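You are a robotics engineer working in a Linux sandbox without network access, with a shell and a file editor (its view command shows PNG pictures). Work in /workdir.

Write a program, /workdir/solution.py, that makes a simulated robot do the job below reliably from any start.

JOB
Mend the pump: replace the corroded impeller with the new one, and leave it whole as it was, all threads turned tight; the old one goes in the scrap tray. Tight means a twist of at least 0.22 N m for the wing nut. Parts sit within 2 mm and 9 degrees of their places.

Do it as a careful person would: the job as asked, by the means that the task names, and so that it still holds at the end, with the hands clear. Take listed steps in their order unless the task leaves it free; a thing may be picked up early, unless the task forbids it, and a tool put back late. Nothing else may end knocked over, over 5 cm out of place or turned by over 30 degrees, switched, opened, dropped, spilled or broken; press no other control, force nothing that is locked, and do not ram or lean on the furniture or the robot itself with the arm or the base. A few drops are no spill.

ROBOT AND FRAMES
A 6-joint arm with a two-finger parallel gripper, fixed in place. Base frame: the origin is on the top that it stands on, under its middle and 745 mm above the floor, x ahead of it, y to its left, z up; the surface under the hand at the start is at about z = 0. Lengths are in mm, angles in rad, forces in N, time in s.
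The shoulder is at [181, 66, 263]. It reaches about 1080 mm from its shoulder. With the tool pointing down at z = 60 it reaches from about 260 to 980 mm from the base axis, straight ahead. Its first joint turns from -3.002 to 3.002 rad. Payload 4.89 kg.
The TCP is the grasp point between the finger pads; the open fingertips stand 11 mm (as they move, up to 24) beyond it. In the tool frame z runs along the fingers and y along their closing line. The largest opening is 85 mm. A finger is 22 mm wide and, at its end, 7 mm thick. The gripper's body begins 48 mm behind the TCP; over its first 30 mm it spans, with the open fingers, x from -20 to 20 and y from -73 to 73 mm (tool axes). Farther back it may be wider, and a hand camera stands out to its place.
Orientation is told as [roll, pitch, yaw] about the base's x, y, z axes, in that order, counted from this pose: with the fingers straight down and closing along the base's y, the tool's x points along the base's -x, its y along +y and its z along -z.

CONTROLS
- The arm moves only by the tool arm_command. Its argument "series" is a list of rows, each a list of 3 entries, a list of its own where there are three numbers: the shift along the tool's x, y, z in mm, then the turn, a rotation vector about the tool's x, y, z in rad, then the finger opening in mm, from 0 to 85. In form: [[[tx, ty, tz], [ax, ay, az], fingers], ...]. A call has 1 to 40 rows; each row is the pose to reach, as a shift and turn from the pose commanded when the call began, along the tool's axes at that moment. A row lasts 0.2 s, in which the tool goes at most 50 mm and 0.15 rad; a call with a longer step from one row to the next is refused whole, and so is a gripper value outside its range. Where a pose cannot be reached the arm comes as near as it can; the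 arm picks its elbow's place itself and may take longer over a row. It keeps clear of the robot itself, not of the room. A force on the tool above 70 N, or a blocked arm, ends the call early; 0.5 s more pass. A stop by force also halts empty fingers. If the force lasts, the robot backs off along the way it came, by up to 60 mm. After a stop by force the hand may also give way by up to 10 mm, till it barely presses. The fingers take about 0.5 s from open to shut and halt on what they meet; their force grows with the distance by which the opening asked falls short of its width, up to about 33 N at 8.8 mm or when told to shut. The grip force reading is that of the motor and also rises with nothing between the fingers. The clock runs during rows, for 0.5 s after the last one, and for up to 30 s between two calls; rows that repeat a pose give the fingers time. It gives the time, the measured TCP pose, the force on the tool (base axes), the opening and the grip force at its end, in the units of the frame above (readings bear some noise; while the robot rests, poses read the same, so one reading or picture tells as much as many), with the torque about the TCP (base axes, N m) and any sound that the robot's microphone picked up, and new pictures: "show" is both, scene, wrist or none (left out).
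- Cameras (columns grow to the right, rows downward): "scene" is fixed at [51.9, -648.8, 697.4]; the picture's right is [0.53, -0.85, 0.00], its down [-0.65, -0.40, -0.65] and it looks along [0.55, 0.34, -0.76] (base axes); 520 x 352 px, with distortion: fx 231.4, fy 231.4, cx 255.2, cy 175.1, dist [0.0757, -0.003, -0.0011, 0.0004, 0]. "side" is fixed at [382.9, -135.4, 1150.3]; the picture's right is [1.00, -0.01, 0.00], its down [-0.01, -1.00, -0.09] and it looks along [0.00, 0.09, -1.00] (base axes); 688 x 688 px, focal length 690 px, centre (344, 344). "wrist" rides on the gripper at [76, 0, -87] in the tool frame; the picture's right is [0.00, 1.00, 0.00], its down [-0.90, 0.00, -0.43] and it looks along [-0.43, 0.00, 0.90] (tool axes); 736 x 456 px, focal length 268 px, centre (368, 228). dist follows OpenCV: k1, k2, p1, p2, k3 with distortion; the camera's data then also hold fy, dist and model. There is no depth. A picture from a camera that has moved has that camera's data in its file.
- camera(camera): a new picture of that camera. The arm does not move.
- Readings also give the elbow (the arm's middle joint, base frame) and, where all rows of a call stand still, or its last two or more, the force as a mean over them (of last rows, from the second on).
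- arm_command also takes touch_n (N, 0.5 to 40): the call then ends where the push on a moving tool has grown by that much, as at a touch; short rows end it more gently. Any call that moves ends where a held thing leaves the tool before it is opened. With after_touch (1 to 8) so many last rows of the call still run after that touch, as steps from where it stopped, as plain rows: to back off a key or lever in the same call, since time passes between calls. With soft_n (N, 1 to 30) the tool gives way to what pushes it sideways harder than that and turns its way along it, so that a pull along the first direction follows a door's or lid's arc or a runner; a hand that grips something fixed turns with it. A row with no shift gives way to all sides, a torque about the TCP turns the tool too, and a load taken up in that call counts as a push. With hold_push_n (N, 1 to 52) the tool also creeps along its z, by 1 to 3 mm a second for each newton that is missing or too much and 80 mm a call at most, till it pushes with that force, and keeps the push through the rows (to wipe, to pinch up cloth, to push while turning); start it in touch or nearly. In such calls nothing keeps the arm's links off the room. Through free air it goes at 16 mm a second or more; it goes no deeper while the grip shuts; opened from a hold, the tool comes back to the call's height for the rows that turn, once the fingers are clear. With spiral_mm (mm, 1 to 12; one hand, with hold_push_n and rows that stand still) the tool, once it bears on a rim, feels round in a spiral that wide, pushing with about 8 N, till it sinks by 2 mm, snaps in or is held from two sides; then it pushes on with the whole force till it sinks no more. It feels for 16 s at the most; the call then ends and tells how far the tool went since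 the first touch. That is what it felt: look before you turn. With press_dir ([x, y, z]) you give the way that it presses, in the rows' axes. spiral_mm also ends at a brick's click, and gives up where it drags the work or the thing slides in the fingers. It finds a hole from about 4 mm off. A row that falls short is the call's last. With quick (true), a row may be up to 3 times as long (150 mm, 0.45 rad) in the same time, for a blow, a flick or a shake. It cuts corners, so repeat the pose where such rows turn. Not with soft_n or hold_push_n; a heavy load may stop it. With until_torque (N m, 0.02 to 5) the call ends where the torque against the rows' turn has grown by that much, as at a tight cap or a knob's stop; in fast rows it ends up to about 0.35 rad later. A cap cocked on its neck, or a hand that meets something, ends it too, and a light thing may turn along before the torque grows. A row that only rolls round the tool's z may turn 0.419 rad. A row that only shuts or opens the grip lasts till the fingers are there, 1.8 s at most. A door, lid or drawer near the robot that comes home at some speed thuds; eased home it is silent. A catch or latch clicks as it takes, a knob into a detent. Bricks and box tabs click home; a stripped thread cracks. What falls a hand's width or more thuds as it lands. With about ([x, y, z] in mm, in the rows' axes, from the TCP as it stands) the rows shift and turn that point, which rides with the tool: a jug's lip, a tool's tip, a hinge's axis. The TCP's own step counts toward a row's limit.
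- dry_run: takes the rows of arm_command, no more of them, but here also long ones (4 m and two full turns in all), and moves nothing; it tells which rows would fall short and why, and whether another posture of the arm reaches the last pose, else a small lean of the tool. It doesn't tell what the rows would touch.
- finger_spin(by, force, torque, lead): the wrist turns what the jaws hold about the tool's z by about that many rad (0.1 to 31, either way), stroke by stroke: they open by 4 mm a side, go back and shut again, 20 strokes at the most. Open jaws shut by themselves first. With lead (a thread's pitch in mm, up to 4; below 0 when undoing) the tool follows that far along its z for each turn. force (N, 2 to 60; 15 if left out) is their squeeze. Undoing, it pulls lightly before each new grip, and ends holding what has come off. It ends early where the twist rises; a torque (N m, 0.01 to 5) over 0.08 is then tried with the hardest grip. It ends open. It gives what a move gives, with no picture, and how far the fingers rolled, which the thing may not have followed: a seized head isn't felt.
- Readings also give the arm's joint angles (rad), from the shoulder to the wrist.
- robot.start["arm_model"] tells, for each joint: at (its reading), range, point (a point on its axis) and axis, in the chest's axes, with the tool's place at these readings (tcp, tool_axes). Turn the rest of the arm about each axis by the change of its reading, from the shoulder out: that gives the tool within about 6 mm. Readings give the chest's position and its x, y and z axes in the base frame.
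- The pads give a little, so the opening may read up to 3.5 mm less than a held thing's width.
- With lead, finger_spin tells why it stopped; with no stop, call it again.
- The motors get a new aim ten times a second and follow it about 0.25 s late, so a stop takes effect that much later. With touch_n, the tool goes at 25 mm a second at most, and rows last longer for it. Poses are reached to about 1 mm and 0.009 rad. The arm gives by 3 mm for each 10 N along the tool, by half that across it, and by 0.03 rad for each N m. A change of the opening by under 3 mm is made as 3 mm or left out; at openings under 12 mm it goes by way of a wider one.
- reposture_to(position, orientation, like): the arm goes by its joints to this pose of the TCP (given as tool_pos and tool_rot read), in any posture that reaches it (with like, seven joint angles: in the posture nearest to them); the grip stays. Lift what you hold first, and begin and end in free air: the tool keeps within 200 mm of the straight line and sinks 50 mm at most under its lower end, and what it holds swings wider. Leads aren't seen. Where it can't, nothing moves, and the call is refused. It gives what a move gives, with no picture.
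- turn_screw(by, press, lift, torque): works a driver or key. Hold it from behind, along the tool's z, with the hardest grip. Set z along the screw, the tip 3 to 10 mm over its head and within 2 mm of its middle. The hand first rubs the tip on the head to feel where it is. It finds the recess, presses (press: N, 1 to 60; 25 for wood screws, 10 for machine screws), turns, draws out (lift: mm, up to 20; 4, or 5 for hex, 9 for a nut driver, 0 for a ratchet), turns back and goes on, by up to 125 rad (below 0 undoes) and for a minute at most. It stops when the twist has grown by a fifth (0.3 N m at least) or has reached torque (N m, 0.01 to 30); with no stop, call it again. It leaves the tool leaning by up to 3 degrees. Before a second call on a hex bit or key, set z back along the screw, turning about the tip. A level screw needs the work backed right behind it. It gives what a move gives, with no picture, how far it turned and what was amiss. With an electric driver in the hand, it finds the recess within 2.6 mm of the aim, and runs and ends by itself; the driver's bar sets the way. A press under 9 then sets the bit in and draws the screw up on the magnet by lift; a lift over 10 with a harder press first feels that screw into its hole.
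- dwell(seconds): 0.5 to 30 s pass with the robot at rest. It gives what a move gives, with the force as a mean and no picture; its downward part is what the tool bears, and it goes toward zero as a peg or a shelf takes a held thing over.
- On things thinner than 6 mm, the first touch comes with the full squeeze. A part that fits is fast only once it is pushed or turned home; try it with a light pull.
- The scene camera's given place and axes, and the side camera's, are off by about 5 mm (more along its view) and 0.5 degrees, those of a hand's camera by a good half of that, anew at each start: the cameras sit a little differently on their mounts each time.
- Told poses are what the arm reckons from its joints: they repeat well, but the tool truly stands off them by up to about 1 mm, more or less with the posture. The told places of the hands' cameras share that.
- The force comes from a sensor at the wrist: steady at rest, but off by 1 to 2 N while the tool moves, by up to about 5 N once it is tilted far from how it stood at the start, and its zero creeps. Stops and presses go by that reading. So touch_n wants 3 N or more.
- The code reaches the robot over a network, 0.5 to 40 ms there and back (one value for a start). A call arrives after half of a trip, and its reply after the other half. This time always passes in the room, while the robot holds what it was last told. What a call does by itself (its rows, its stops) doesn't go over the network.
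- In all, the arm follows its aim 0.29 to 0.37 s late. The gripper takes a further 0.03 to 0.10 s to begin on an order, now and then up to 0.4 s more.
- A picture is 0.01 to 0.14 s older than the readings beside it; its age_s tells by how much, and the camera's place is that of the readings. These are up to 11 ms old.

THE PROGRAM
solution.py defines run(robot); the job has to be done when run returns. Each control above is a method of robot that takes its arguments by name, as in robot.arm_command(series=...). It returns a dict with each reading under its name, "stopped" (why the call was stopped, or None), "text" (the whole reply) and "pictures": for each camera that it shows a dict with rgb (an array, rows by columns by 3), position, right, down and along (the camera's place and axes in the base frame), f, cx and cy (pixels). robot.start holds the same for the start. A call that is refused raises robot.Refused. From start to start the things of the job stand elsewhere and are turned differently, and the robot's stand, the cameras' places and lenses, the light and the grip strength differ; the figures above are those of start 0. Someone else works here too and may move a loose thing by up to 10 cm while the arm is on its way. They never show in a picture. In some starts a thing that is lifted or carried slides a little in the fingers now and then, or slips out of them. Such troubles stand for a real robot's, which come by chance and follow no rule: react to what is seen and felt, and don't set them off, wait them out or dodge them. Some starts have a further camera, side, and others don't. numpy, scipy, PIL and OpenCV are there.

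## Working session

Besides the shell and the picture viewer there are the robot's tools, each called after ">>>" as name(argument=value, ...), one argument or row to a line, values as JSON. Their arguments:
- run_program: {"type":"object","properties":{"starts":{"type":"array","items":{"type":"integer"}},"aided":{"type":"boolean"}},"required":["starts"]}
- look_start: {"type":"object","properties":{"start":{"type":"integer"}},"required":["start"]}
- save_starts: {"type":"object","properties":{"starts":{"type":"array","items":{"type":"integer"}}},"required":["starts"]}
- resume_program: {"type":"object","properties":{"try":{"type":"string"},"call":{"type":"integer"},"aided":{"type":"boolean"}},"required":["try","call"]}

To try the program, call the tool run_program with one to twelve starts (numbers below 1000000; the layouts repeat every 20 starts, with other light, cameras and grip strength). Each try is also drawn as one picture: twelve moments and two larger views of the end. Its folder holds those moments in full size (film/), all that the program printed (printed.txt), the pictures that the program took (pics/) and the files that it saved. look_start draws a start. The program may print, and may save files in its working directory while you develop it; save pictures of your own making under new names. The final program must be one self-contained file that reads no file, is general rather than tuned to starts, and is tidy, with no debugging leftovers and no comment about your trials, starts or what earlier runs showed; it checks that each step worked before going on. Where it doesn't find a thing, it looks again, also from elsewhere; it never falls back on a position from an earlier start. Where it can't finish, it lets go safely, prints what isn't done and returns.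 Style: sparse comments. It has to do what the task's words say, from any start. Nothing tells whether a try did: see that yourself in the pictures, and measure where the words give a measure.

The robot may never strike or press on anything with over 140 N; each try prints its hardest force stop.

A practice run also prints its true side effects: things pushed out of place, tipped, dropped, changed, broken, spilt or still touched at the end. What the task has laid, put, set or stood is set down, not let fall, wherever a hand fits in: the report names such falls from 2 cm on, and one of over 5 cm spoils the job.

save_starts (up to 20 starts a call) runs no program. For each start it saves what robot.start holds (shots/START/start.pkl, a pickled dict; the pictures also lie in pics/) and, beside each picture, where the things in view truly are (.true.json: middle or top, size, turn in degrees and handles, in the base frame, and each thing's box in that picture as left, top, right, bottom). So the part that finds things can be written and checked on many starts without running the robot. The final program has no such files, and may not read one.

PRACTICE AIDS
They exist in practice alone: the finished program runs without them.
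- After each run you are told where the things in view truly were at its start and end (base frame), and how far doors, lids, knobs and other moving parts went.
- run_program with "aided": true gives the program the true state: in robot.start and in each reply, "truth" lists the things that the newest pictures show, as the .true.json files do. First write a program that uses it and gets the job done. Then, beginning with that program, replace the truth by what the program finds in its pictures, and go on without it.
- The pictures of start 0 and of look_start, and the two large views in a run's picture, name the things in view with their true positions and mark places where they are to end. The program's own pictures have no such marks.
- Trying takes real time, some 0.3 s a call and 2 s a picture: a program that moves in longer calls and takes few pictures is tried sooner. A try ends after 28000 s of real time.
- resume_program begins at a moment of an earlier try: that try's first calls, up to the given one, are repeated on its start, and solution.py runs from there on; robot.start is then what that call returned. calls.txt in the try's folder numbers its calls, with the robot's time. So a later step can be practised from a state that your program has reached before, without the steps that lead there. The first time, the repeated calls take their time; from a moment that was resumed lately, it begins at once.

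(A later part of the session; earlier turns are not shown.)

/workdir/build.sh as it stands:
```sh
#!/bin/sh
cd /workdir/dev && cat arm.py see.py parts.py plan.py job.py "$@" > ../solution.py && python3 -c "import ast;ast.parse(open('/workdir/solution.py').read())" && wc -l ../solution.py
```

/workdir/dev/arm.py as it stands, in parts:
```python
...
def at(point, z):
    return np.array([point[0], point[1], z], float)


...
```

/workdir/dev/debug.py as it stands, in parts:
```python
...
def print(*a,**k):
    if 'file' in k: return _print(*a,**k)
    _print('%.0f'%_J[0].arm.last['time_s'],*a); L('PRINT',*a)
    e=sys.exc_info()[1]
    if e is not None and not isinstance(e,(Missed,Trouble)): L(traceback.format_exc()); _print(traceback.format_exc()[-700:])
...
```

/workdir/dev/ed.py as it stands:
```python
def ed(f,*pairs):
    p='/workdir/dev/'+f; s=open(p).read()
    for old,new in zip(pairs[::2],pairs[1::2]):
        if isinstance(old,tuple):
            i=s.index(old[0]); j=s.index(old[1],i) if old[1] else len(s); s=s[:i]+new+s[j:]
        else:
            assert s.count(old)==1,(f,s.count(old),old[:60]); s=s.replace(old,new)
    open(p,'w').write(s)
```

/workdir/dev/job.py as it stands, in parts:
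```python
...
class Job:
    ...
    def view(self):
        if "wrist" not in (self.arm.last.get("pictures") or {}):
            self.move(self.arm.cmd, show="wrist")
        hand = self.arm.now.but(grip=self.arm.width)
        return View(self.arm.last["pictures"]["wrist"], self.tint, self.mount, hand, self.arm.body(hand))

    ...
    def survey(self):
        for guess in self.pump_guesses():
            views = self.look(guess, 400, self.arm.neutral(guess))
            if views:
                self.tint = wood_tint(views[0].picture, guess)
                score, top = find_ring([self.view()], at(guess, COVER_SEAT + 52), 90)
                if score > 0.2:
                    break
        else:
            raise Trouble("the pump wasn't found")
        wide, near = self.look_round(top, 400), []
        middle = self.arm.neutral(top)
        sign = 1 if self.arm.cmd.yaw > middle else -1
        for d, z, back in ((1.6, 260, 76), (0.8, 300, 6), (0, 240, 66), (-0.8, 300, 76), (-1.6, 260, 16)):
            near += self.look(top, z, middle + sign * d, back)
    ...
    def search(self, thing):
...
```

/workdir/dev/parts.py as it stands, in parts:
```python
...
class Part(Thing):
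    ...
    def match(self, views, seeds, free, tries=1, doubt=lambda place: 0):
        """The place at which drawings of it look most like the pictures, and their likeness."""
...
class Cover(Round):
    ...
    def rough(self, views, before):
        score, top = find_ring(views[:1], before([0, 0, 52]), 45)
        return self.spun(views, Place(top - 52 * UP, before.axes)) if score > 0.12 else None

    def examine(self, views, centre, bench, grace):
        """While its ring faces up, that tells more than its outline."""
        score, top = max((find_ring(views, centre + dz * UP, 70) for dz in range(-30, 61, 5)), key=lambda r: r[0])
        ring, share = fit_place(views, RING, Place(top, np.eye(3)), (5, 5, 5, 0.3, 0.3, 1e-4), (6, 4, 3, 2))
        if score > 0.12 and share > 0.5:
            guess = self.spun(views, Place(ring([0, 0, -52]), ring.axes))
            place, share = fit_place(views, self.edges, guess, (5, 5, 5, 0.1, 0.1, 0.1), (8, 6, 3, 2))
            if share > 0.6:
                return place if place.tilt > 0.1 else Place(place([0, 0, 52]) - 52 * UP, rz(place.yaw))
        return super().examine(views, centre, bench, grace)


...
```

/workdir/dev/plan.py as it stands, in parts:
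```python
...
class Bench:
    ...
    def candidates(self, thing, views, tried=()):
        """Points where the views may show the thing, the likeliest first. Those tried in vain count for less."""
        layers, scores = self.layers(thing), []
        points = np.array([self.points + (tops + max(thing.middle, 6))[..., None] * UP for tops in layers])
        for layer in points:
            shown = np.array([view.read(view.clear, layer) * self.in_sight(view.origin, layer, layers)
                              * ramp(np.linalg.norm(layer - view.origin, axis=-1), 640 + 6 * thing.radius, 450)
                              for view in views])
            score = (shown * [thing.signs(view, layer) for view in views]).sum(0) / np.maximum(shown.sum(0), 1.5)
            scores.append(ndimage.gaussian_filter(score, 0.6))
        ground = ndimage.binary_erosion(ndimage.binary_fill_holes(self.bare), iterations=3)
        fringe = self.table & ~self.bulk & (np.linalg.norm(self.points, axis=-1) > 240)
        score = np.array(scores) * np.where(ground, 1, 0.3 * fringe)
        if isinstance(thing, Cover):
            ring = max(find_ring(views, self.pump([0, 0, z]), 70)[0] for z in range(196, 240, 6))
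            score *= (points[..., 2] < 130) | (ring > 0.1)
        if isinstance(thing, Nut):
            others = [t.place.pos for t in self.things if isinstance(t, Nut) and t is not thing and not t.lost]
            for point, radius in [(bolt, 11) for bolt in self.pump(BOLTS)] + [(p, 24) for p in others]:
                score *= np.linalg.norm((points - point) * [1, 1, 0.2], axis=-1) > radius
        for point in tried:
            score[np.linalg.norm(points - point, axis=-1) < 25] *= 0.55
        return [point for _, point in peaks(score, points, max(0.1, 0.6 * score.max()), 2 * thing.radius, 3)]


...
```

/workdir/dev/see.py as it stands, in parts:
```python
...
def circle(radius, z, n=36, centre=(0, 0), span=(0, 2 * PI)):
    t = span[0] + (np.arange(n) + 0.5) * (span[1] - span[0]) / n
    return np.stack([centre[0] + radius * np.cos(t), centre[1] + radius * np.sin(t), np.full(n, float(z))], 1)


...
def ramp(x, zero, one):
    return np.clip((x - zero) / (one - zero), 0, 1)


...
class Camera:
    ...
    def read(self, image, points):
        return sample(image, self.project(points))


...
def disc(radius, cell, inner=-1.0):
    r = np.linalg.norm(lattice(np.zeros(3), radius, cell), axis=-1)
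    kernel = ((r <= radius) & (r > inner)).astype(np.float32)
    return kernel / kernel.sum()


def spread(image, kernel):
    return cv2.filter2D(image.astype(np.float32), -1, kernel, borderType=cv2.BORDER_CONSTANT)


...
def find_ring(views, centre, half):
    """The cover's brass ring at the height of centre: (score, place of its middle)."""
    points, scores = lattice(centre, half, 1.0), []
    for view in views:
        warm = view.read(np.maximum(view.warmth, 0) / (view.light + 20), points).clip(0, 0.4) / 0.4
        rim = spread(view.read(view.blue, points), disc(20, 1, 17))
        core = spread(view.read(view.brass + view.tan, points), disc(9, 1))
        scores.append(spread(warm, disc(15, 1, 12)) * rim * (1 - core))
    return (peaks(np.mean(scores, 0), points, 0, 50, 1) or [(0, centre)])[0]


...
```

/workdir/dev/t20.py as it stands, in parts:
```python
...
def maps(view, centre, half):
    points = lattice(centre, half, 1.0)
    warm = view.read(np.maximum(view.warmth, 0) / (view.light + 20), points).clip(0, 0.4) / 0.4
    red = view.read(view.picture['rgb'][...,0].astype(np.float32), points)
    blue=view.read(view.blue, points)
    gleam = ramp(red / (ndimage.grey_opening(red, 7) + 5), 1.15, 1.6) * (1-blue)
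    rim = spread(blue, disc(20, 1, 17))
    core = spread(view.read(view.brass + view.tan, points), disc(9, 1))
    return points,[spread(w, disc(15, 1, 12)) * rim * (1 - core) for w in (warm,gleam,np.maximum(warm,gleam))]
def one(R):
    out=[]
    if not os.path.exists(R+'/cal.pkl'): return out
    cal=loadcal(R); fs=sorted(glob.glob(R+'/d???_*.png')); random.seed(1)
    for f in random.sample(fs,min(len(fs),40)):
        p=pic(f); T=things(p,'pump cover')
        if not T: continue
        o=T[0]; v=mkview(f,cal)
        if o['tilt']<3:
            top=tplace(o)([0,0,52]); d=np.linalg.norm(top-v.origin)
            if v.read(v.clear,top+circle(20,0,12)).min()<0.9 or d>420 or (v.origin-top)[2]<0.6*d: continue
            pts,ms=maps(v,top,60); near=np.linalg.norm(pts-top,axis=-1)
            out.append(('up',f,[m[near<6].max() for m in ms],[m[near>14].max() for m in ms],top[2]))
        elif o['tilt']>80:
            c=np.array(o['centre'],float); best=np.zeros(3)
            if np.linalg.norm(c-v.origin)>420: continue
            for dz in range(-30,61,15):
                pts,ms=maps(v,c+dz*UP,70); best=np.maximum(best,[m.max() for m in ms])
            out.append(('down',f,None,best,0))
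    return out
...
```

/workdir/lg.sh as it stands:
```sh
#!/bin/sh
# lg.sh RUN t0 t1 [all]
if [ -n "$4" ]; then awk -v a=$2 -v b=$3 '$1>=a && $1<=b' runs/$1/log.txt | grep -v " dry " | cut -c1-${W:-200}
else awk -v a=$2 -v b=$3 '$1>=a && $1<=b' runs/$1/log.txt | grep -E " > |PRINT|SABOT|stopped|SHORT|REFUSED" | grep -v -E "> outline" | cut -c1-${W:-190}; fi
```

View /workdir/v/a.png

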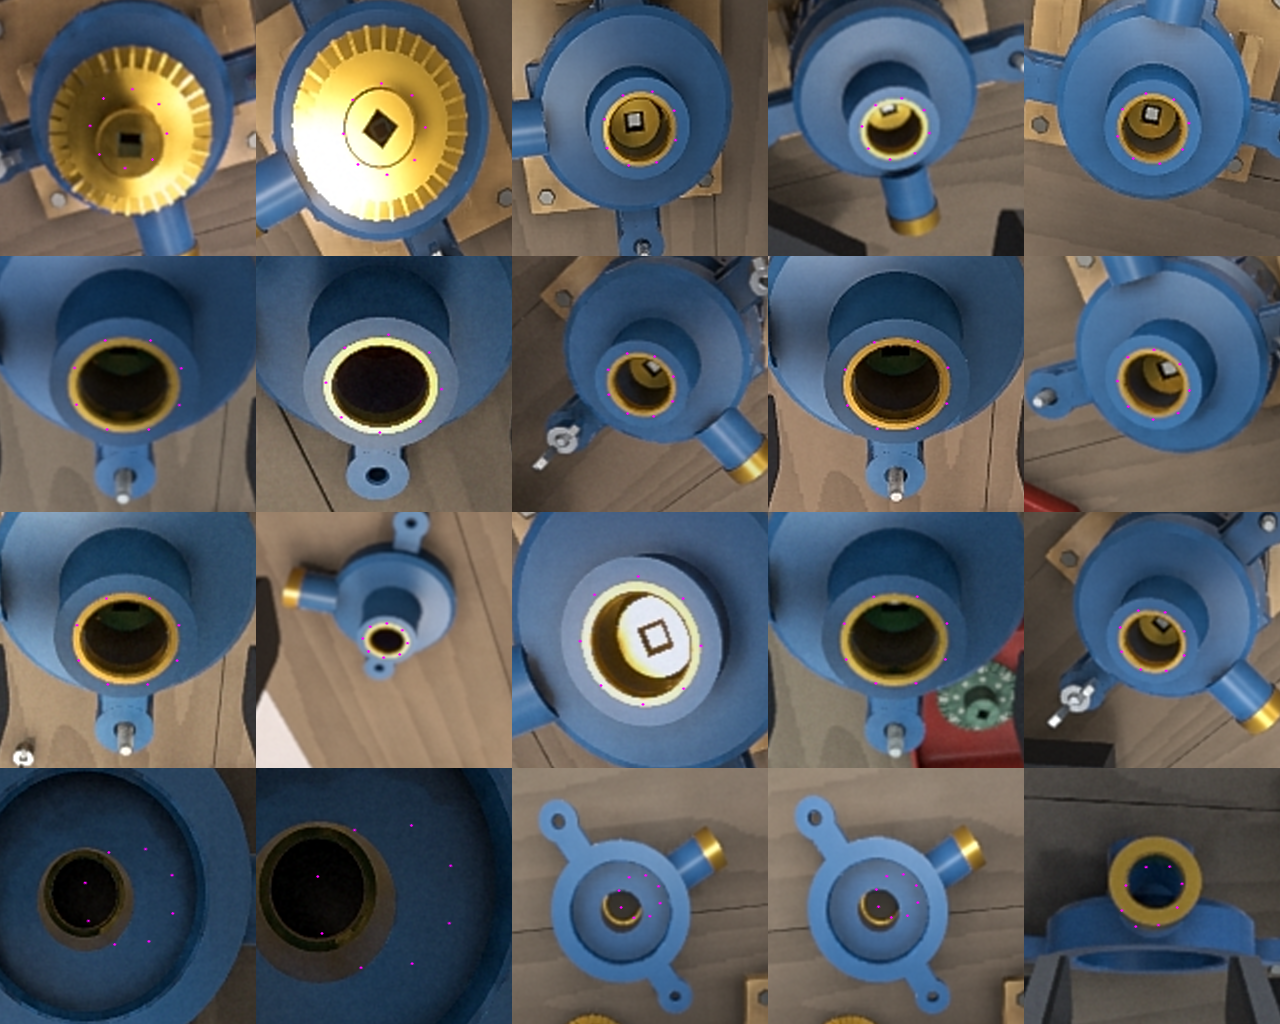

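```bash
cd /workdir && python3 - <<'E'
s=open('dev/t20.py').read()
s=s.replace("return points,[spread(w, disc(15, 1, 12)) * rim * (1 - core) for w in (warm,gleam,np.maximum(warm,gleam))]",
"g=spread(gleam, disc(15, 1, 12)) * rim\n    return points,[spread(warm, disc(15, 1, 12)) * rim*(1-core), g*(1-core), g]")
s=s.replace("        if o['tilt']<3:\n","""        c=at(cal['c'],202)
        if o['centre'][2]<100 and np.linalg.norm(c-v.origin)<330 and v.read(v.clear,c+circle(50,0,12)).min()>0.9:
            best=np.zeros(3)
            for z in range(196,240,12):
                pts,ms=maps(v,at(c,z),70); best=np.maximum(best,[m.max() for m in ms])
            out.append(('open',f,None,best,0))
        if o['tilt']<3:
""")
s+="print('open',np.percentile([r[3] for r in res if r[0]=='open'],[5,50,95,99,100],axis=0).T)\n"
open('dev/t20.py','w').write(s)
E
time python3 dev/t20.py
```

```text
1055 95
true [[0.   0.17 0.31 0.46 0.57]
 [0.   0.37 0.6  0.81 0.87]
 [0.   0.56 0.72 0.84 0.89]]
false near [[0.13 0.16 0.22 0.32]
 [0.12 0.18 0.21 0.22]
 [0.13 0.21 0.25 0.26]]
margin [[-0.13  0.05  0.18  0.33  0.45]
 [-0.06  0.21  0.47  0.67  0.74]
 [-0.08  0.43  0.55  0.68  0.75]]
false down [[0.18 0.32 0.4  0.47]
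 [0.13 0.27 0.41 0.57]
 [0.13 0.29 0.43 0.58]]
open [[0.05 0.11 0.18 0.27 0.33]
 [0.08 0.14 0.18 0.2  0.22]
 [0.09 0.14 0.18 0.2  0.22]]
real	1m39.366s
user	3m9.780s
sys	0m4.776s
```

```bash
cd /workdir && cp -r dev dev_bak6 && cat > /tmp/e.py <<'E'
import sys; sys.path.insert(0,'/workdir/dev')
from ed import ed
ed('see.py',
"""        warm = view.read(np.maximum(view.warmth, 0) / (view.light + 20), points).clip(0, 0.4) / 0.4
        rim = spread(view.read(view.blue, points), disc(20, 1, 17))
        core = spread(view.read(view.brass + view.tan, points), disc(9, 1))
        scores.append(spread(warm, disc(15, 1, 12)) * rim * (1 - core))
""",
"""        red, blue = view.read(view.picture["rgb"][..., 0].astype(np.float32), points), view.read(view.blue, points)
        gleam = ramp(red / (ndimage.grey_opening(red, 7) + 5), 1.15, 1.6) * (1 - blue)
        scores.append(spread(gleam, disc(15, 1, 12)) * spread(blue, disc(20, 1, 17)))
""",
'''"""The cover's brass ring at the height of centre: (score, place of its middle)."""''',
'''"""The cover's ring, a thin bright line within blue, at the height of centre: (score, place of its middle)."""''')
ed('parts.py',"if score > 0.12 else None","if score > 0.2 else None","if score > 0.12 and share > 0.5","if score > 0.2 and share > 0.5")
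ed('plan.py',"(ring > 0.1)","(ring > 0.18)")
ed('job.py',"if score > 0.2:","if score > 0.35:")
E
python3 /tmp/e.py
cat > mg.py <<'E'
import sys,glob,re,collections,numpy as np
D=collections.defaultdict(list)
for f in sorted(g for r in sys.argv[1:] for g in glob.glob('/workdir/runs/%s_*/log.txt'%r)):
    L=open(f).read().splitlines(); who=''
    for i,l in enumerate(L):
        m=re.match(r'\s*([\d.]+) #\d+ (\S+/\S+) ',l)
        if m: who=m[2].split('/')[-1]; pic=l.split()[-1]
        m=re.search(r'> (refit|gauge) (.*?) (\[|None|in hand)',l)
        if m and ('share' in L[i-1] or '> match' in L[i-1]):
            v=float(L[i-1].split()[-1] if 'share' in L[i-1] else L[i-1].split()[-2])
            D[(m[1],re.sub('first |second ','',m[2]),who)].append((v,f.split('/')[-2][:3]+'_'+f.split('start')[1].split('/')[0]+':'+pic[:4]))
        if '> outline' in l and l.count(',')==8: D[('calib',)].append((float(l.split()[-1]),f.split('start')[1].split('/')[0]))
for k,v in sorted(D.items()):
    v.sort(); print(k,len(v),'med %.2f'%v[len(v)//2][0],' '.join('%.2f@%s'%x for x in v[:5]))
E
python3 mg.py 036 040 041
```

```text
('calib',) 33 med 0.84 0.74@42 0.77@71 0.78@74 0.78@78 0.79@65
('gauge', 'cover', 'fit') 33 med 0.90 0.74@041_73:d027 0.78@041_75:d027 0.80@040_69:d044 0.82@041_80:d046 0.84@036_47:d061
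('gauge', 'new impeller', 'fit') 32 med 0.79 0.64@040_60:d046 0.64@040_66:d022 0.65@040_67:d031 0.68@040_68:d022 0.69@040_71:d033
('refit', 'corroded impeller', 'scrap') 32 med 0.58 0.40@041_75:d018 0.42@040_71:d029 0.47@040_67:d027 0.48@036_43:d018 0.48@041_77:d018
('refit', 'corroded impeller', 'take') 105 med 0.60 0.10@040_71:d026 0.30@040_65:d016 0.33@036_48:d025 0.34@040_71:d025 0.39@041_80:d035
('refit', 'cover', 'fit') 32 med 0.86 0.73@040_70:d035 0.77@036_49:d032 0.79@040_71:d039 0.81@041_81:d038 0.82@040_66:d028
('refit', 'cover', 'take') 211 med 0.86 0.49@040_69:d026 0.51@041_83:d013 0.65@041_74:d025 0.65@041_77:d026 0.67@040_65:d013
('refit', 'new impeller', 'fit') 32 med 0.71 0.45@040_68:d023 0.54@041_78:d031 0.57@040_61:d023 0.59@040_70:d030 0.59@040_71:d034
('refit', 'new impeller', 'survey') 33 med 0.85 0.53@036_41:d008 0.57@040_68:d008 0.60@041_75:d008 0.62@041_81:d008 0.72@041_74:d008
('refit', 'new impeller', 'take') 101 med 0.62 0.40@036_41:d019 0.41@040_66:d021 0.41@041_76:d022 0.42@040_65:d028 0.43@041_83:d021
('refit', 'wing nut', 'over_nut') 68 med 0.86 0.79@040_61:d009 0.80@036_47:d009 0.80@040_67:d009 0.80@041_76:d009 0.81@036_41:d009
('refit', 'wing nut', 'screw_on') 46 med 0.89 0.82@041_72:d033 0.86@041_77:d042 0.86@041_81:d042 0.87@040_62:d032 0.87@040_65:d045
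('refit', 'wing nut', 'survey') 66 med 0.84 0.82@036_45:d008 0.82@040_65:d008 0.82@040_67:d008 0.82@040_68:d008 0.82@041_76:d008
('refit', 'wing nut', 'take') 220 med 0.92 0.33@036_48:d039 0.41@041_81:d043 0.86@040_65:d042 0.87@041_72:d036 0.88@040_60:d034
('refit', 'wing nut', 'tighten') 17 med 0.89 0.84@036_46:d032 0.87@036_41:d032 0.87@036_42:d033 0.87@036_43:d032 0.88@036_40:d047
```

```bash
cd /workdir && W=170 ./lg.sh 041_start78 340 375 | grep -E "refit|PRINT"; echo; W=170 ./lg.sh 041_start82 370 400 | grep -E "refit|PRINT"; echo;  W=170 ./lg.sh 041_start81 595 660 | grep -E "refit|PRINT|examine"; echo; grep -A3 d013_ runs/041_start83/log.txt | cut -c1-200
cat > dev/t22.py <<'E'
exec(open('/workdir/dev/off.py').read())
ims=[]
for a in sys.argv[1:]:
    r,t=a.split(':'); f=glob.glob('/workdir/runs/%s_start%s/%s_*.png'%(*r.split('_'),t))[0]
    ims.append(cv2.resize(np.array(Image.open(f).convert('RGB'))[:,100:636],None,fx=0.8,fy=0.8,interpolation=cv2.INTER_AREA))
while len(ims)%3: ims.append(0*ims[0])
Image.fromarray(np.vstack([np.hstack(ims[i:i+3]) for i in range(0,len(ims),3)])).save('/workdir/v/a.png')
E
python3 dev/t22.py 040_71:d026 040_65:d016 036_48:d025 041_83:d013 040_69:d026 036_41:d019
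```

```text
 346.6 #97   > refit scrap tray [664.1, -359.1, 0.0] y135.0 t0 TRUE [665.0, -361.0, 4.0] y-45.0 tNone 0.2s
 346.6 #97   > refit corroded impeller [665.0, -359.1, 4.0] y34.8 t0 TRUE [665.0, -360.0, 17.0] y-41.0 t0 0.1s
 351.2 #99   > refit new impeller [494.4, -325.7, 0.0] y6.7 t0 TRUE [495.0, -326.0, 13.0] y-173.0 t0 0.2s
 354.0 #100   > refit new impeller None TRUE [440.0, -375.0, 13.0] y-170.0 t0 0.0s
 356.1 #102 PRINT Trying again: the new impeller wasn't where it had been seen

 375.1 #111   > refit new impeller [361.7, -345.0, 152.0] y54.8 t0 TRUE [362.0, -345.0, 165.0] y135.0 t0 0.2s
 383.3 #113   > refit cover None TRUE [754.8, -260.9, 26.0] y-36.0 t0 0.0s
 385.4 #115 PRINT Trying again: the cover wasn't where it had been seen

 603.0 #191   > refit second wing nut [278.1, -119.6, 160.0] y-32.9 t0 TRUE [279.0, -120.0, 171.0] y-32.0 t0 0.1s
 609.1 #193   > refit first wing nut None TRUE [619.0, -119.0, 6.0] y-33.0 t115 0.1s
 611.4 #195 PRINT Trying again: the first wing nut wasn't where it had been seen
 640.3 #207   > examine first wing nut [613.1, -127.4, 11.1] y146.5 t114 TRUE [619.0, -119.0, 6.0] y-33.0 t115 7.2s
 655.1 #209   > refit first wing nut [613.4, -127.0, 11.1] y147.9 t114 TRUE [619.0, -119.0, 6.0] y-33.0 t115 0.0s

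 290.3 #74 take_off/take 7 {'touch_n': 5} [255.3, -309.7, 203.5] [0.0, 0.0, -0.78] w 64.0 F [0.6, -0.7, -0.2] Tz 0.02    d013_take
 292.6 #74   > outline [1.011, -0.03, -0.0, 0.0, 0.0, -0.018] share 0.51
 292.6 #74   > refit cover [255.6, -309.8, 150.0] y-49.7 t0 TRUE [255.6, -309.4, 176.0] y-45.0 t0 0.1s
 292.6 #74   > grasp cover PLAIN  w 40 yaw -0.87 lean [0. 0. 0.]
```

View /workdir/v/a.png

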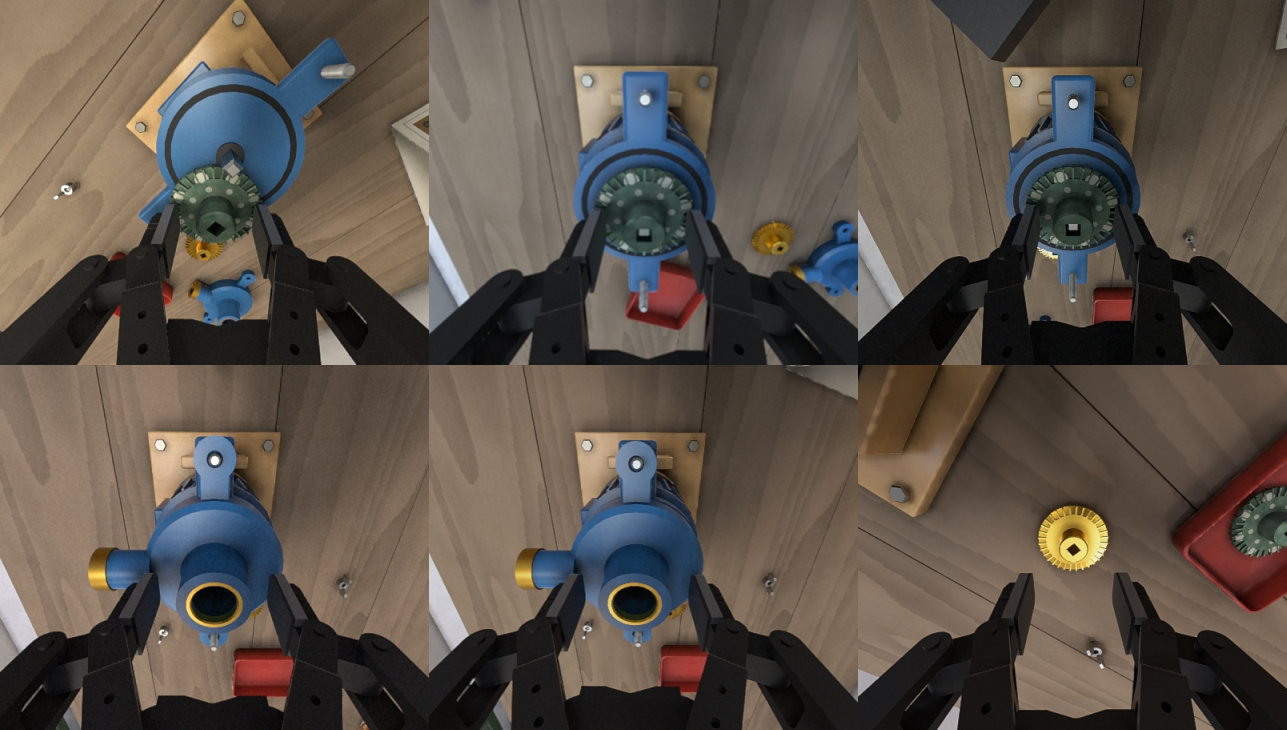

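```bash
cd /workdir && ./build.sh debug.py
```

```text
2053 ../solution.py
```

>>> run_program(
  starts=[79,84,85,86,87,88,89,90,91,92,93,94],
  aided=true,
)

```text
start 79: the program ran to its end; ended at 678 s after 215 calls; force stops 0; side effects: none; picture: runs/042_start79/film.png
truly, at the start (base frame, mm): new impeller middle [476.0, -365.0, 13.0], turned 24.0 degrees; pump cover middle [351.0, -214.0, 176.0], turned -45.0 degrees; wing nut middle [314.0, -156.0, 171.0], turned -45.0 degrees; wing nut middle [410.0, -252.0, 171.0], turned -45.0 degrees; corroded impeller middle [362.0, -204.0, 165.0], turned -45.0 degrees; scrap tray inside top [665.0, -361.0, 4.0], turned -45.0 degrees
truly, at the end (base frame, mm): new impeller middle [362.0, -204.0, 165.0], turned -44.0 degrees; pump cover middle [351.0, -215.0, 176.0], turned -45.0 degrees; wing nut middle [314.0, -156.0, 171.0], turned -25.0 degrees; wing nut middle [410.0, -252.0, 171.0], turned 24.0 degrees; corroded impeller middle [665.0, -360.0, 17.0], turned -42.0 degrees; scrap tray inside top [665.0, -361.0, 4.0], turned -45.0 degrees; scrap tray middle [665.0, -361.0, 14.0], turned -45.0 degrees
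670 The pump is mended.

start 84: the program ran to its end; ended at 751 s after 248 calls; force stops 0; side effects: none; picture: runs/042_start84/film.png
truly, at the start (base frame, mm): new impeller middle [473.0, -306.0, 13.0], turned -54.0 degrees; pump cover middle [281.0, -285.0, 176.0], turned -45.0 degrees; wing nut middle [243.0, -226.0, 171.0], turned -45.0 degrees; wing nut middle [339.0, -322.0, 171.0], turned -45.0 degrees; corroded impeller middle [291.0, -274.0, 165.0], turned -45.0 degrees; scrap tray inside top [594.0, -431.0, 4.0], turned -45.0 degrees
truly, at the end (base frame, mm): new impeller middle [291.0, -275.0, 165.0], turned -44.0 degrees; pump cover middle [281.0, -286.0, 176.0], turned -45.0 degrees; wing nut middle [243.0, -226.0, 171.0], turned -47.0 degrees; wing nut middle [339.0, -322.0, 171.0], turned -8.0 degrees; corroded impeller middle [594.0, -433.0, 17.0], turned -46.0 degrees; scrap tray inside top [594.0, -431.0, 4.0], turned -45.0 degrees; scrap tray middle [594.0, -431.0, 14.0], turned -45.0 degrees
155 Trying again: the first wing nut slipped out
742 The pump is mended.

start 85: the program ran to its end; ended at 693 s after 224 calls; force stops 0; side effects: none; picture: runs/042_start85/film.png
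truly, at the start (base frame, mm): new impeller middle [675.0, -307.0, 13.0], turned -150.0 degrees; pump cover middle [422.0, -356.0, 176.0], turned -45.0 degrees; wing nut middle [385.0, -297.0, 171.0], turned -45.0 degrees; wing nut middle [481.0, -393.0, 171.0], turned -45.0 degrees; corroded impeller middle [433.0, -345.0, 165.0], turned -45.0 degrees; scrap tray inside top [643.0, -502.0, 4.0], turned 25.0 degrees; pump leaflet middle [413.0, 54.0, 133.0], turned -24.0 degrees
truly, at the end (base frame, mm): new impeller middle [432.0, -345.0, 165.0], turned -135.0 degrees; pump cover middle [422.0, -356.0, 176.0], turned -45.0 degrees; wing nut middle [385.0, -297.0, 171.0], turned -32.0 degrees; wing nut middle [481.0, -393.0, 171.0], turned 19.0 degrees; corroded impeller middle [642.0, -502.0, 17.0], turned -51.0 degrees; scrap tray inside top [643.0, -502.0, 4.0], turned 25.0 degrees; scrap tray middle [643.0, -502.0, 14.0], turned 25.0 degrees
685 The pump is mended.

start 86: the program ran to its end; ended at 700 s after 222 calls; force stops 0; side effects: none; picture: runs/042_start86/film.png
truly, at the start (base frame, mm): new impeller middle [463.0, -218.0, 13.0], turned -132.0 degrees; pump cover middle [281.0, -214.0, 176.0], turned -45.0 degrees; wing nut middle [243.0, -156.0, 171.0], turned -45.0 degrees; wing nut middle [339.0, -252.0, 171.0], turned -45.0 degrees; corroded impeller middle [291.0, -204.0, 165.0], turned -45.0 degrees; scrap tray inside top [537.0, -354.0, 4.0], turned 106.0 degrees
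truly, at the end (base frame, mm): new impeller middle [291.0, -204.0, 165.0], turned -135.0 degrees; pump cover middle [281.0, -215.0, 176.0], turned -45.0 degrees; wing nut middle [243.0, -156.0, 171.0], turned -44.0 degrees; wing nut middle [339.0, -252.0, 171.0], turned 14.0 degrees; corroded impeller middle [537.0, -355.0, 17.0], turned -49.0 degrees; scrap tray inside top [537.0, -354.0, 4.0], turned 106.0 degrees; scrap tray middle [537.0, -354.0, 14.0], turned 106.0 degrees
692 The pump is mended.

start 87: the program ran to its end; ended at 1074 s after 366 calls; force stops 0; side effects: none; picture: runs/042_start87/film.png
truly, at the start (base frame, mm): new impeller middle [505.0, -475.0, 13.0], turned -40.0 degrees; pump cover middle [351.0, -356.0, 176.0], turned -45.0 degrees; wing nut middle [314.0, -297.0, 171.0], turned -45.0 degrees; wing nut middle [410.0, -393.0, 171.0], turned -45.0 degrees; corroded impeller middle [362.0, -345.0, 165.0], turned -45.0 degrees; scrap tray inside top [665.0, -502.0, 4.0], turned -45.0 degrees
truly, at the end (base frame, mm): new impeller middle [362.0, -345.0, 165.0], turned 133.0 degrees; pump cover middle [351.0, -355.0, 176.0], turned -45.0 degrees; wing nut middle [314.0, -297.0, 171.0], turned -43.0 degrees; wing nut middle [410.0, -393.0, 171.0], turned -162.0 degrees; corroded impeller middle [664.0, -504.0, 17.0], turned -50.0 degrees; scrap tray inside top [665.0, -502.0, 4.0], turned -45.0 degrees; scrap tray middle [665.0, -502.0, 14.0], turned -45.0 degrees
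356 Trying again: the new impeller wasn't where it had been seen
576 Trying again: the first wing nut slipped out
634 Trying again: the first wing nut slipped out
697 Trying again: the first wing nut slipped out
823 Trying again: the first wing nut slipped out
1065 The pump is mended.

start 88: the program ran to its end; ended at 692 s after 220 calls; force stops 0; side effects: none; picture: runs/042_start88/film.png
truly, at the start (base frame, mm): new impeller middle [353.0, -374.0, 13.0], turned -135.0 degrees; pump cover middle [245.0, -250.0, 176.0], turned -45.0 degrees; wing nut middle [208.0, -191.0, 171.0], turned -45.0 degrees; wing nut middle [304.0, -287.0, 171.0], turned -45.0 degrees; corroded impeller middle [256.0, -239.0, 165.0], turned -45.0 degrees; scrap tray inside top [559.0, -396.0, 4.0], turned -45.0 degrees
truly, at the end (base frame, mm): new impeller middle [256.0, -239.0, 165.0], turned 47.0 degrees; pump cover middle [245.0, -250.0, 176.0], turned -45.0 degrees; wing nut middle [208.0, -191.0, 171.0], turned -55.0 degrees; wing nut middle [304.0, -287.0, 171.0], turned 2.0 degrees; corroded impeller middle [558.0, -395.0, 17.0], turned -50.0 degrees; scrap tray inside top [559.0, -396.0, 4.0], turned -45.0 degrees; scrap tray middle [559.0, -396.0, 14.0], turned -45.0 degrees
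684 The pump is mended.

start 89: the program ran to its end; ended at 1144 s after 381 calls; force stops 0; side effects: none; picture: runs/042_start89/film.png
truly, at the start (base frame, mm): new impeller middle [481.0, -398.0, 13.0], turned 55.0 degrees; pump cover middle [316.0, -320.0, 176.0], turned -45.0 degrees; wing nut middle [279.0, -262.0, 171.0], turned -45.0 degrees; wing nut middle [375.0, -358.0, 171.0], turned -45.0 degrees; corroded impeller middle [327.0, -310.0, 165.0], turned -45.0 degrees; scrap tray inside top [629.0, -467.0, 4.0], turned -45.0 degrees; pump leaflet middle [316.0, 138.0, 133.0], turned -62.0 degrees
truly, at the end (base frame, mm): new impeller middle [326.0, -310.0, 165.0], turned 45.0 degrees; pump cover middle [316.0, -320.0, 176.0], turned -45.0 degrees; wing nut middle [279.0, -262.0, 171.0], turned -44.0 degrees; wing nut middle [375.0, -358.0, 171.0], turned 9.0 degrees; corroded impeller middle [628.0, -467.0, 17.0], turned 168.0 degrees; scrap tray inside top [629.0, -467.0, 4.0], turned -45.0 degrees; scrap tray middle [629.0, -467.0, 14.0], turned -45.0 degrees
277 Trying again: the second wing nut slipped out
396 Trying again: the corroded impeller slipped out
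556 Trying again: the cover wasn't where it had been seen
623 Trying again: the second wing nut wasn't where it had been seen
817 Trying again: the second wing nut slipped out
1136 The pump is mended.

start 90: the program ran to its end; ended at 682 s after 221 calls; force stops 0; side effects: none; picture: runs/042_start90/film.png
truly, at the start (base frame, mm): new impeller middle [408.0, -413.0, 13.0], turned -56.0 degrees; pump cover middle [281.0, -285.0, 176.0], turned -45.0 degrees; wing nut middle [243.0, -226.0, 171.0], turned -45.0 degrees; wing nut middle [339.0, -322.0, 171.0], turned -45.0 degrees; corroded impeller middle [291.0, -274.0, 165.0], turned -45.0 degrees; scrap tray inside top [566.0, -359.0, 4.0], turned 90.0 degrees; pump leaflet middle [315.0, 127.0, 133.0], turned -27.0 degrees
truly, at the end (base frame, mm): new impeller middle [291.0, -274.0, 165.0], turned 45.0 degrees; pump cover middle [281.0, -286.0, 176.0], turned -45.0 degrees; wing nut middle [243.0, -226.0, 171.0], turned -47.0 degrees; wing nut middle [339.0, -322.0, 171.0], turned 14.0 degrees; corroded impeller middle [567.0, -360.0, 17.0], turned -48.0 degrees; scrap tray inside top [566.0, -359.0, 4.0], turned 90.0 degrees; scrap tray middle [566.0, -359.0, 14.0], turned 90.0 degrees
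674 The pump is mended.

start 91: the program ran to its end; ended at 689 s after 218 calls; force stops 0; side effects: none; picture: runs/042_start91/film.png
truly, at the start (base frame, mm): new impeller middle [639.0, -295.0, 13.0], turned -65.0 degrees; pump cover middle [422.0, -285.0, 176.0], turned -45.0 degrees; wing nut middle [385.0, -226.0, 171.0], turned -45.0 degrees; wing nut middle [481.0, -322.0, 171.0], turned -45.0 degrees; corroded impeller middle [433.0, -274.0, 165.0], turned -45.0 degrees; scrap tray inside top [735.0, -431.0, 4.0], turned -45.0 degrees; pump leaflet middle [383.0, 162.0, 133.0], turned -52.0 degrees
truly, at the end (base frame, mm): new impeller middle [433.0, -274.0, 165.0], turned -45.0 degrees; pump cover middle [422.0, -284.0, 176.0], turned -45.0 degrees; wing nut middle [385.0, -226.0, 171.0], turned -25.0 degrees; wing nut middle [481.0, -322.0, 171.0], turned 30.0 degrees; corroded impeller middle [734.0, -432.0, 17.0], turned -42.0 degrees; scrap tray inside top [735.0, -431.0, 4.0], turned -45.0 degrees; scrap tray middle [735.0, -431.0, 14.0], turned -45.0 degrees
680 The pump is mended.

start 92: the program ran to its end; ended at 689 s after 276 calls; force stops 0; side effects: none; picture: runs/042_start92/film.png
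truly, at the start (base frame, mm): new impeller middle [450.0, -135.0, 13.0], turned -66.0 degrees; pump cover middle [281.0, -144.0, 176.0], turned -45.0 degrees; wing nut middle [243.0, -85.0, 171.0], turned -45.0 degrees; wing nut middle [339.0, -181.0, 171.0], turned -45.0 degrees; corroded impeller middle [291.0, -133.0, 165.0], turned -45.0 degrees; scrap tray inside top [542.0, -285.0, 4.0], turned 168.0 degrees
truly, at the end (base frame, mm): new impeller middle [291.0, -133.0, 165.0], turned -42.0 degrees; pump cover middle [281.0, -144.0, 176.0], turned -45.0 degrees; wing nut middle [243.0, -85.0, 171.0], turned 13.0 degrees; wing nut middle [339.0, -181.0, 171.0], turned 21.0 degrees; corroded impeller middle [543.0, -285.0, 17.0], turned -49.0 degrees; scrap tray inside top [542.0, -285.0, 4.0], turned 168.0 degrees; scrap tray middle [542.0, -285.0, 14.0], turned 168.0 degrees
681 The pump is mended.

start 93: the program ran to its end; ended at 686 s after 221 calls; force stops 0; side effects: none; picture: runs/042_start93/film.png
truly, at the start (base frame, mm): new impeller middle [190.0, -701.0, 13.0], turned -157.0 degrees; pump cover middle [197.0, -500.0, 176.0], turned -90.0 degrees; wing nut middle [212.0, -432.0, 171.0], turned -90.0 degrees; wing nut middle [212.0, -568.0, 171.0], turned -90.0 degrees; corroded impeller middle [212.0, -500.0, 165.0], turned -90.0 degrees; scrap tray inside top [351.0, -610.0, 4.0], turned -95.0 degrees
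truly, at the end (base frame, mm): new impeller middle [212.0, -500.0, 165.0], turned 178.0 degrees; pump cover middle [197.0, -500.0, 176.0], turned -90.0 degrees; wing nut middle [212.0, -432.0, 171.0], turned -56.0 degrees; wing nut middle [212.0, -568.0, 171.0], turned -13.0 degrees; corroded impeller middle [352.0, -610.0, 17.0], turned -76.0 degrees; scrap tray inside top [351.0, -610.0, 4.0], turned -95.0 degrees; scrap tray middle [351.0, -610.0, 14.0], turned -95.0 degrees
678 The pump is mended.

start 94: the program ran to its end; ended at 688 s after 228 calls; force stops 0; side effects: none; picture: runs/042_start94/film.png
truly, at the start (base frame, mm): new impeller middle [447.0, -341.0, 13.0], turned -70.0 degrees; pump cover middle [316.0, -179.0, 176.0], turned -45.0 degrees; wing nut middle [279.0, -120.0, 171.0], turned -45.0 degrees; wing nut middle [375.0, -216.0, 171.0], turned -45.0 degrees; corroded impeller middle [327.0, -168.0, 165.0], turned -45.0 degrees; scrap tray inside top [629.0, -325.0, 4.0], turned -45.0 degrees
truly, at the end (base frame, mm): new impeller middle [327.0, -168.0, 165.0], turned -132.0 degrees; pump cover middle [316.0, -180.0, 176.0], turned -45.0 degrees; wing nut middle [279.0, -120.0, 171.0], turned -28.0 degrees; wing nut middle [375.0, -216.0, 171.0], turned 6.0 degrees; corroded impeller middle [628.0, -324.0, 17.0], turned -42.0 degrees; scrap tray inside top [629.0, -325.0, 4.0], turned -45.0 degrees; scrap tray middle [629.0, -325.0, 14.0], turned -45.0 degrees
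680 The pump is mended.
```

```bash
cd /workdir && W=175 ./lg.sh 042_start87 560 960 | grep -v -E "> match|> spots"
```

```text
 565.9 #178   > refit first wing nut [602.3, -320.2, 0.0] y-43.5 t0 TRUE [602.0, -321.0, 11.0] y-43.0 t0 0.0s
 568.7 #179   > refit first wing nut [601.8, -320.5, 0.0] y-44.0 t0 TRUE [602.0, -321.0, 11.0] y-43.0 t0 0.1s
 570.9 #180   > refit first wing nut [601.8, -320.2, 0.0] y-43.5 t0 TRUE [602.0, -321.0, 11.0] y-43.0 t0 0.1s
 570.9 #180   > grasp first wing nut PLAIN  w 4 yaw -0.76 lean [0. 0. 0.]
 573.5 #182   > hold first wing nut in hand [-0.7  0.  35.6] 0.0s
 574.7 #185 screw_on/start_thread 21  [582.2, -327.4, 98.4] [0.0, 0.0, -0.63] w 0.0 F [-0.4, -0.9, 0.5] Tz -0.01 stopped in row 5: the held thing left the tool; the commanded 
 576.2 #186 PRINT Trying again: the first wing nut slipped out
 593.7 #192   > candidates first wing nut [[602.0, -321.0, 9.0]] 2.5s
 609.3 #198   > examine first wing nut [602.1, -320.5, 0.0] y136.3 t0 TRUE [602.0, -321.0, 11.0] y-43.0 t0 9.6s
 624.2 #200   > refit first wing nut [602.4, -320.7, 0.0] y135.5 t0 TRUE [602.0, -321.0, 11.0] y-43.0 t0 0.0s
 627.0 #201   > refit first wing nut [602.3, -320.9, 0.0] y136.6 t0 TRUE [602.0, -321.0, 11.0] y-43.0 t0 0.0s
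 629.1 #202   > refit first wing nut [601.9, -320.2, 0.0] y136.4 t0 TRUE [602.0, -321.0, 11.0] y-43.0 t0 0.1s
 629.1 #202   > grasp first wing nut PLAIN  w 4 yaw -0.76 lean [0. 0. 0.]
 631.7 #204   > hold first wing nut in hand [-0.1 -0.  35.6] 0.0s
 633.0 #207 screw_on/start_thread 21  [596.3, -322.1, 99.1] [0.0, -0.0, -0.72] w 0.0 F [-0.1, -0.5, -0.3] Tz -0.01 stopped in row 4: the held thing left the tool; the commande
 634.2 #208 PRINT Trying again: the first wing nut slipped out
 651.7 #214   > candidates first wing nut [[618.0, -297.0, 9.0]] 2.1s
 666.7 #220   > examine first wing nut [614.3, -304.5, 11.3] y142.0 t116 TRUE [621.0, -297.0, 6.0] y-38.0 t115 10.3s
 680.4 #222   > refit first wing nut [614.3, -304.2, 11.3] y141.5 t116 TRUE [621.0, -297.0, 6.0] y-38.0 t115 0.0s
 685.0 #224   > grasp first wing nut FIRM low w 33 yaw -2.24 lean [-0.27  0.22  0.  ]
 685.0 #225 take/close_on 10 {'touch_n': 3} [625.9, -289.4, 24.2] [0.0, -0.35, -2.24] w 46.4 F [0.8, -0.8, -0.1] Tz -0.06 stopped in row 8: the force on the tool changed by as
 689.8 #227   > hold first wing nut in hand [-12.8  -0.   20.6] 0.0s
 692.8 #230 park/set_down 25  [635.2, -285.7, 80.6] [0.0, -0.0, -1.94] w 0.0 F [-0.6, 0.2, -0.4] Tz 0.0 stopped in row 10: the held thing left the tool; the commanded pose is 
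 696.8 #231 PRINT Trying again: the first wing nut slipped out
 713.3 #237   > candidates first wing nut [[638.0, -277.0, 9.0]] 2.2s
 730.1 #243   > examine first wing nut [642.2, -283.6, 7.8] y29.1 t91 TRUE [641.0, -273.0, 7.0] y9.0 t90 9.4s
 742.4 #245   > refit first wing nut [641.8, -283.8, 7.8] y27.7 t91 TRUE [641.0, -273.0, 7.0] y9.0 t90 0.0s
 746.9 #247   > grasp first wing nut FIRM low w 33 yaw -1.43 lean [0. 0. 0.]
 746.9 #248 take/close_on 10 {'touch_n': 3} [639.6, -269.6, 21.8] [0.0, -0.0, -1.43] w 46.4 F [-1.0, -0.7, 1.0] Tz -0.01 stopped in row 9: the force on the tool changed by as 
 751.7 #250   > hold first wing nut in hand [-14.1   0.   15.9] 0.0s
 758.7 #254 park/set_down 18 {'touch_n': 3} [634.6, -281.1, 23.7] [0.01, 1.13, -1.82] w 33.1 F [-2.4, 1.5, 4.0] Tz -0.35 stopped in row 12: the force on the tool changed by as
 781.5 #262   > candidates first wing nut [[638.0, -273.0, 9.0]] 2.5s
 796.0 #268   > examine first wing nut [637.2, -274.3, 0.0] y4.8 t0 TRUE [637.0, -275.0, 11.0] y5.0 t0 9.2s
 811.9 #270   > refit first wing nut [637.1, -274.3, 0.0] y4.2 t0 TRUE [637.0, -275.0, 11.0] y5.0 t0 0.0s
 814.7 #271   > refit first wing nut [637.2, -274.4, 0.0] y4.3 t0 TRUE [637.0, -275.0, 11.0] y5.0 t0 0.1s
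 817.0 #272   > refit first wing nut [636.8, -274.6, 0.0] y4.3 t0 TRUE [637.0, -275.0, 11.0] y5.0 t0 0.1s
 817.0 #272   > grasp first wing nut PLAIN  w 4 yaw 0.08 lean [0. 0. 0.]
 819.6 #274   > hold first wing nut in hand [ 0.2  0.  36.2] 0.0s
 820.8 #277 screw_on/start_thread 17  [485.8, -353.4, 157.6] [0.0, -0.01, 0.34] w 0.0 F [-0.7, 0.1, -0.2] Tz -0.01 stopped in row 11: the held thing left the tool; the command
 823.4 #278 PRINT Trying again: the first wing nut slipped out
 838.9 #284   > candidates first wing nut [[534.0, -357.0, 9.0]] 2.4s
 853.3 #290   > examine first wing nut [537.3, -350.9, 7.4] y142.1 t90 TRUE [534.0, -362.0, 7.0] y-19.0 t90 8.2s
 865.6 #292   > refit first wing nut [537.2, -351.4, 7.4] y141.6 t90 TRUE [534.0, -362.0, 7.0] y-19.0 t90 0.0s
 870.5 #294   > grasp first wing nut FIRM low w 33 yaw 1.23 lean [ 0.33 -0.12  0.  ]
 870.5 #295 take/close_on 10 {'touch_n': 3} [530.8, -368.6, 24.1] [0.0, -0.35, 1.23] w 46.0 F [-1.3, 0.0, 1.2] Tz -0.05 stopped in row 8: the force on the tool changed by as m
 875.1 #297   > hold first wing nut in hand [-11.3   0.   24.2] 0.0s
 887.5 #301 park/set_down 18 {'touch_n': 3} [611.7, -329.9, 28.4] [0.01, 0.78, -0.74] w 33.5 F [-2.1, 1.0, -0.3] Tz -0.05 stopped in row 12: the force on the tool changed by a
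 909.7 #309   > candidates first wing nut [[610.0, -325.0, 9.0]] 2.3s
 925.4 #315   > examine first wing nut [607.8, -326.6, 0.0] y29.9 t0 TRUE [608.0, -327.0, 11.0] y-150.0 t0 9.2s
 942.0 #317   > refit first wing nut [607.7, -326.9, 0.0] y30.0 t0 TRUE [608.0, -327.0, 11.0] y-150.0 t0 0.0s
 944.8 #318   > refit first wing nut [607.8, -326.9, 0.0] y29.5 t0 TRUE [608.0, -327.0, 11.0] y-150.0 t0 0.1s
 947.0 #319   > refit first wing nut [607.5, -327.2, 0.0] y29.6 t0 TRUE [608.0, -327.0, 11.0] y-150.0 t0 0.1s
 947.0 #319   > grasp first wing nut PLAIN  w 4 yaw 0.52 lean [0. 0. 0.]
 949.8 #321   > hold first wing nut in hand [ 0.3  0.  35.5] 0.0s
 955.8 #326 screw_on/start_thread 2 {'hold_push_n': 8, 'spiral_mm': 4} [409.7, -393.3, 201.3] [-0.01, -0.01, 0.47] w 4.0 F [-1.8, -0.43, 5.81] Tz -0.01 stopped in row 2: it sa
```

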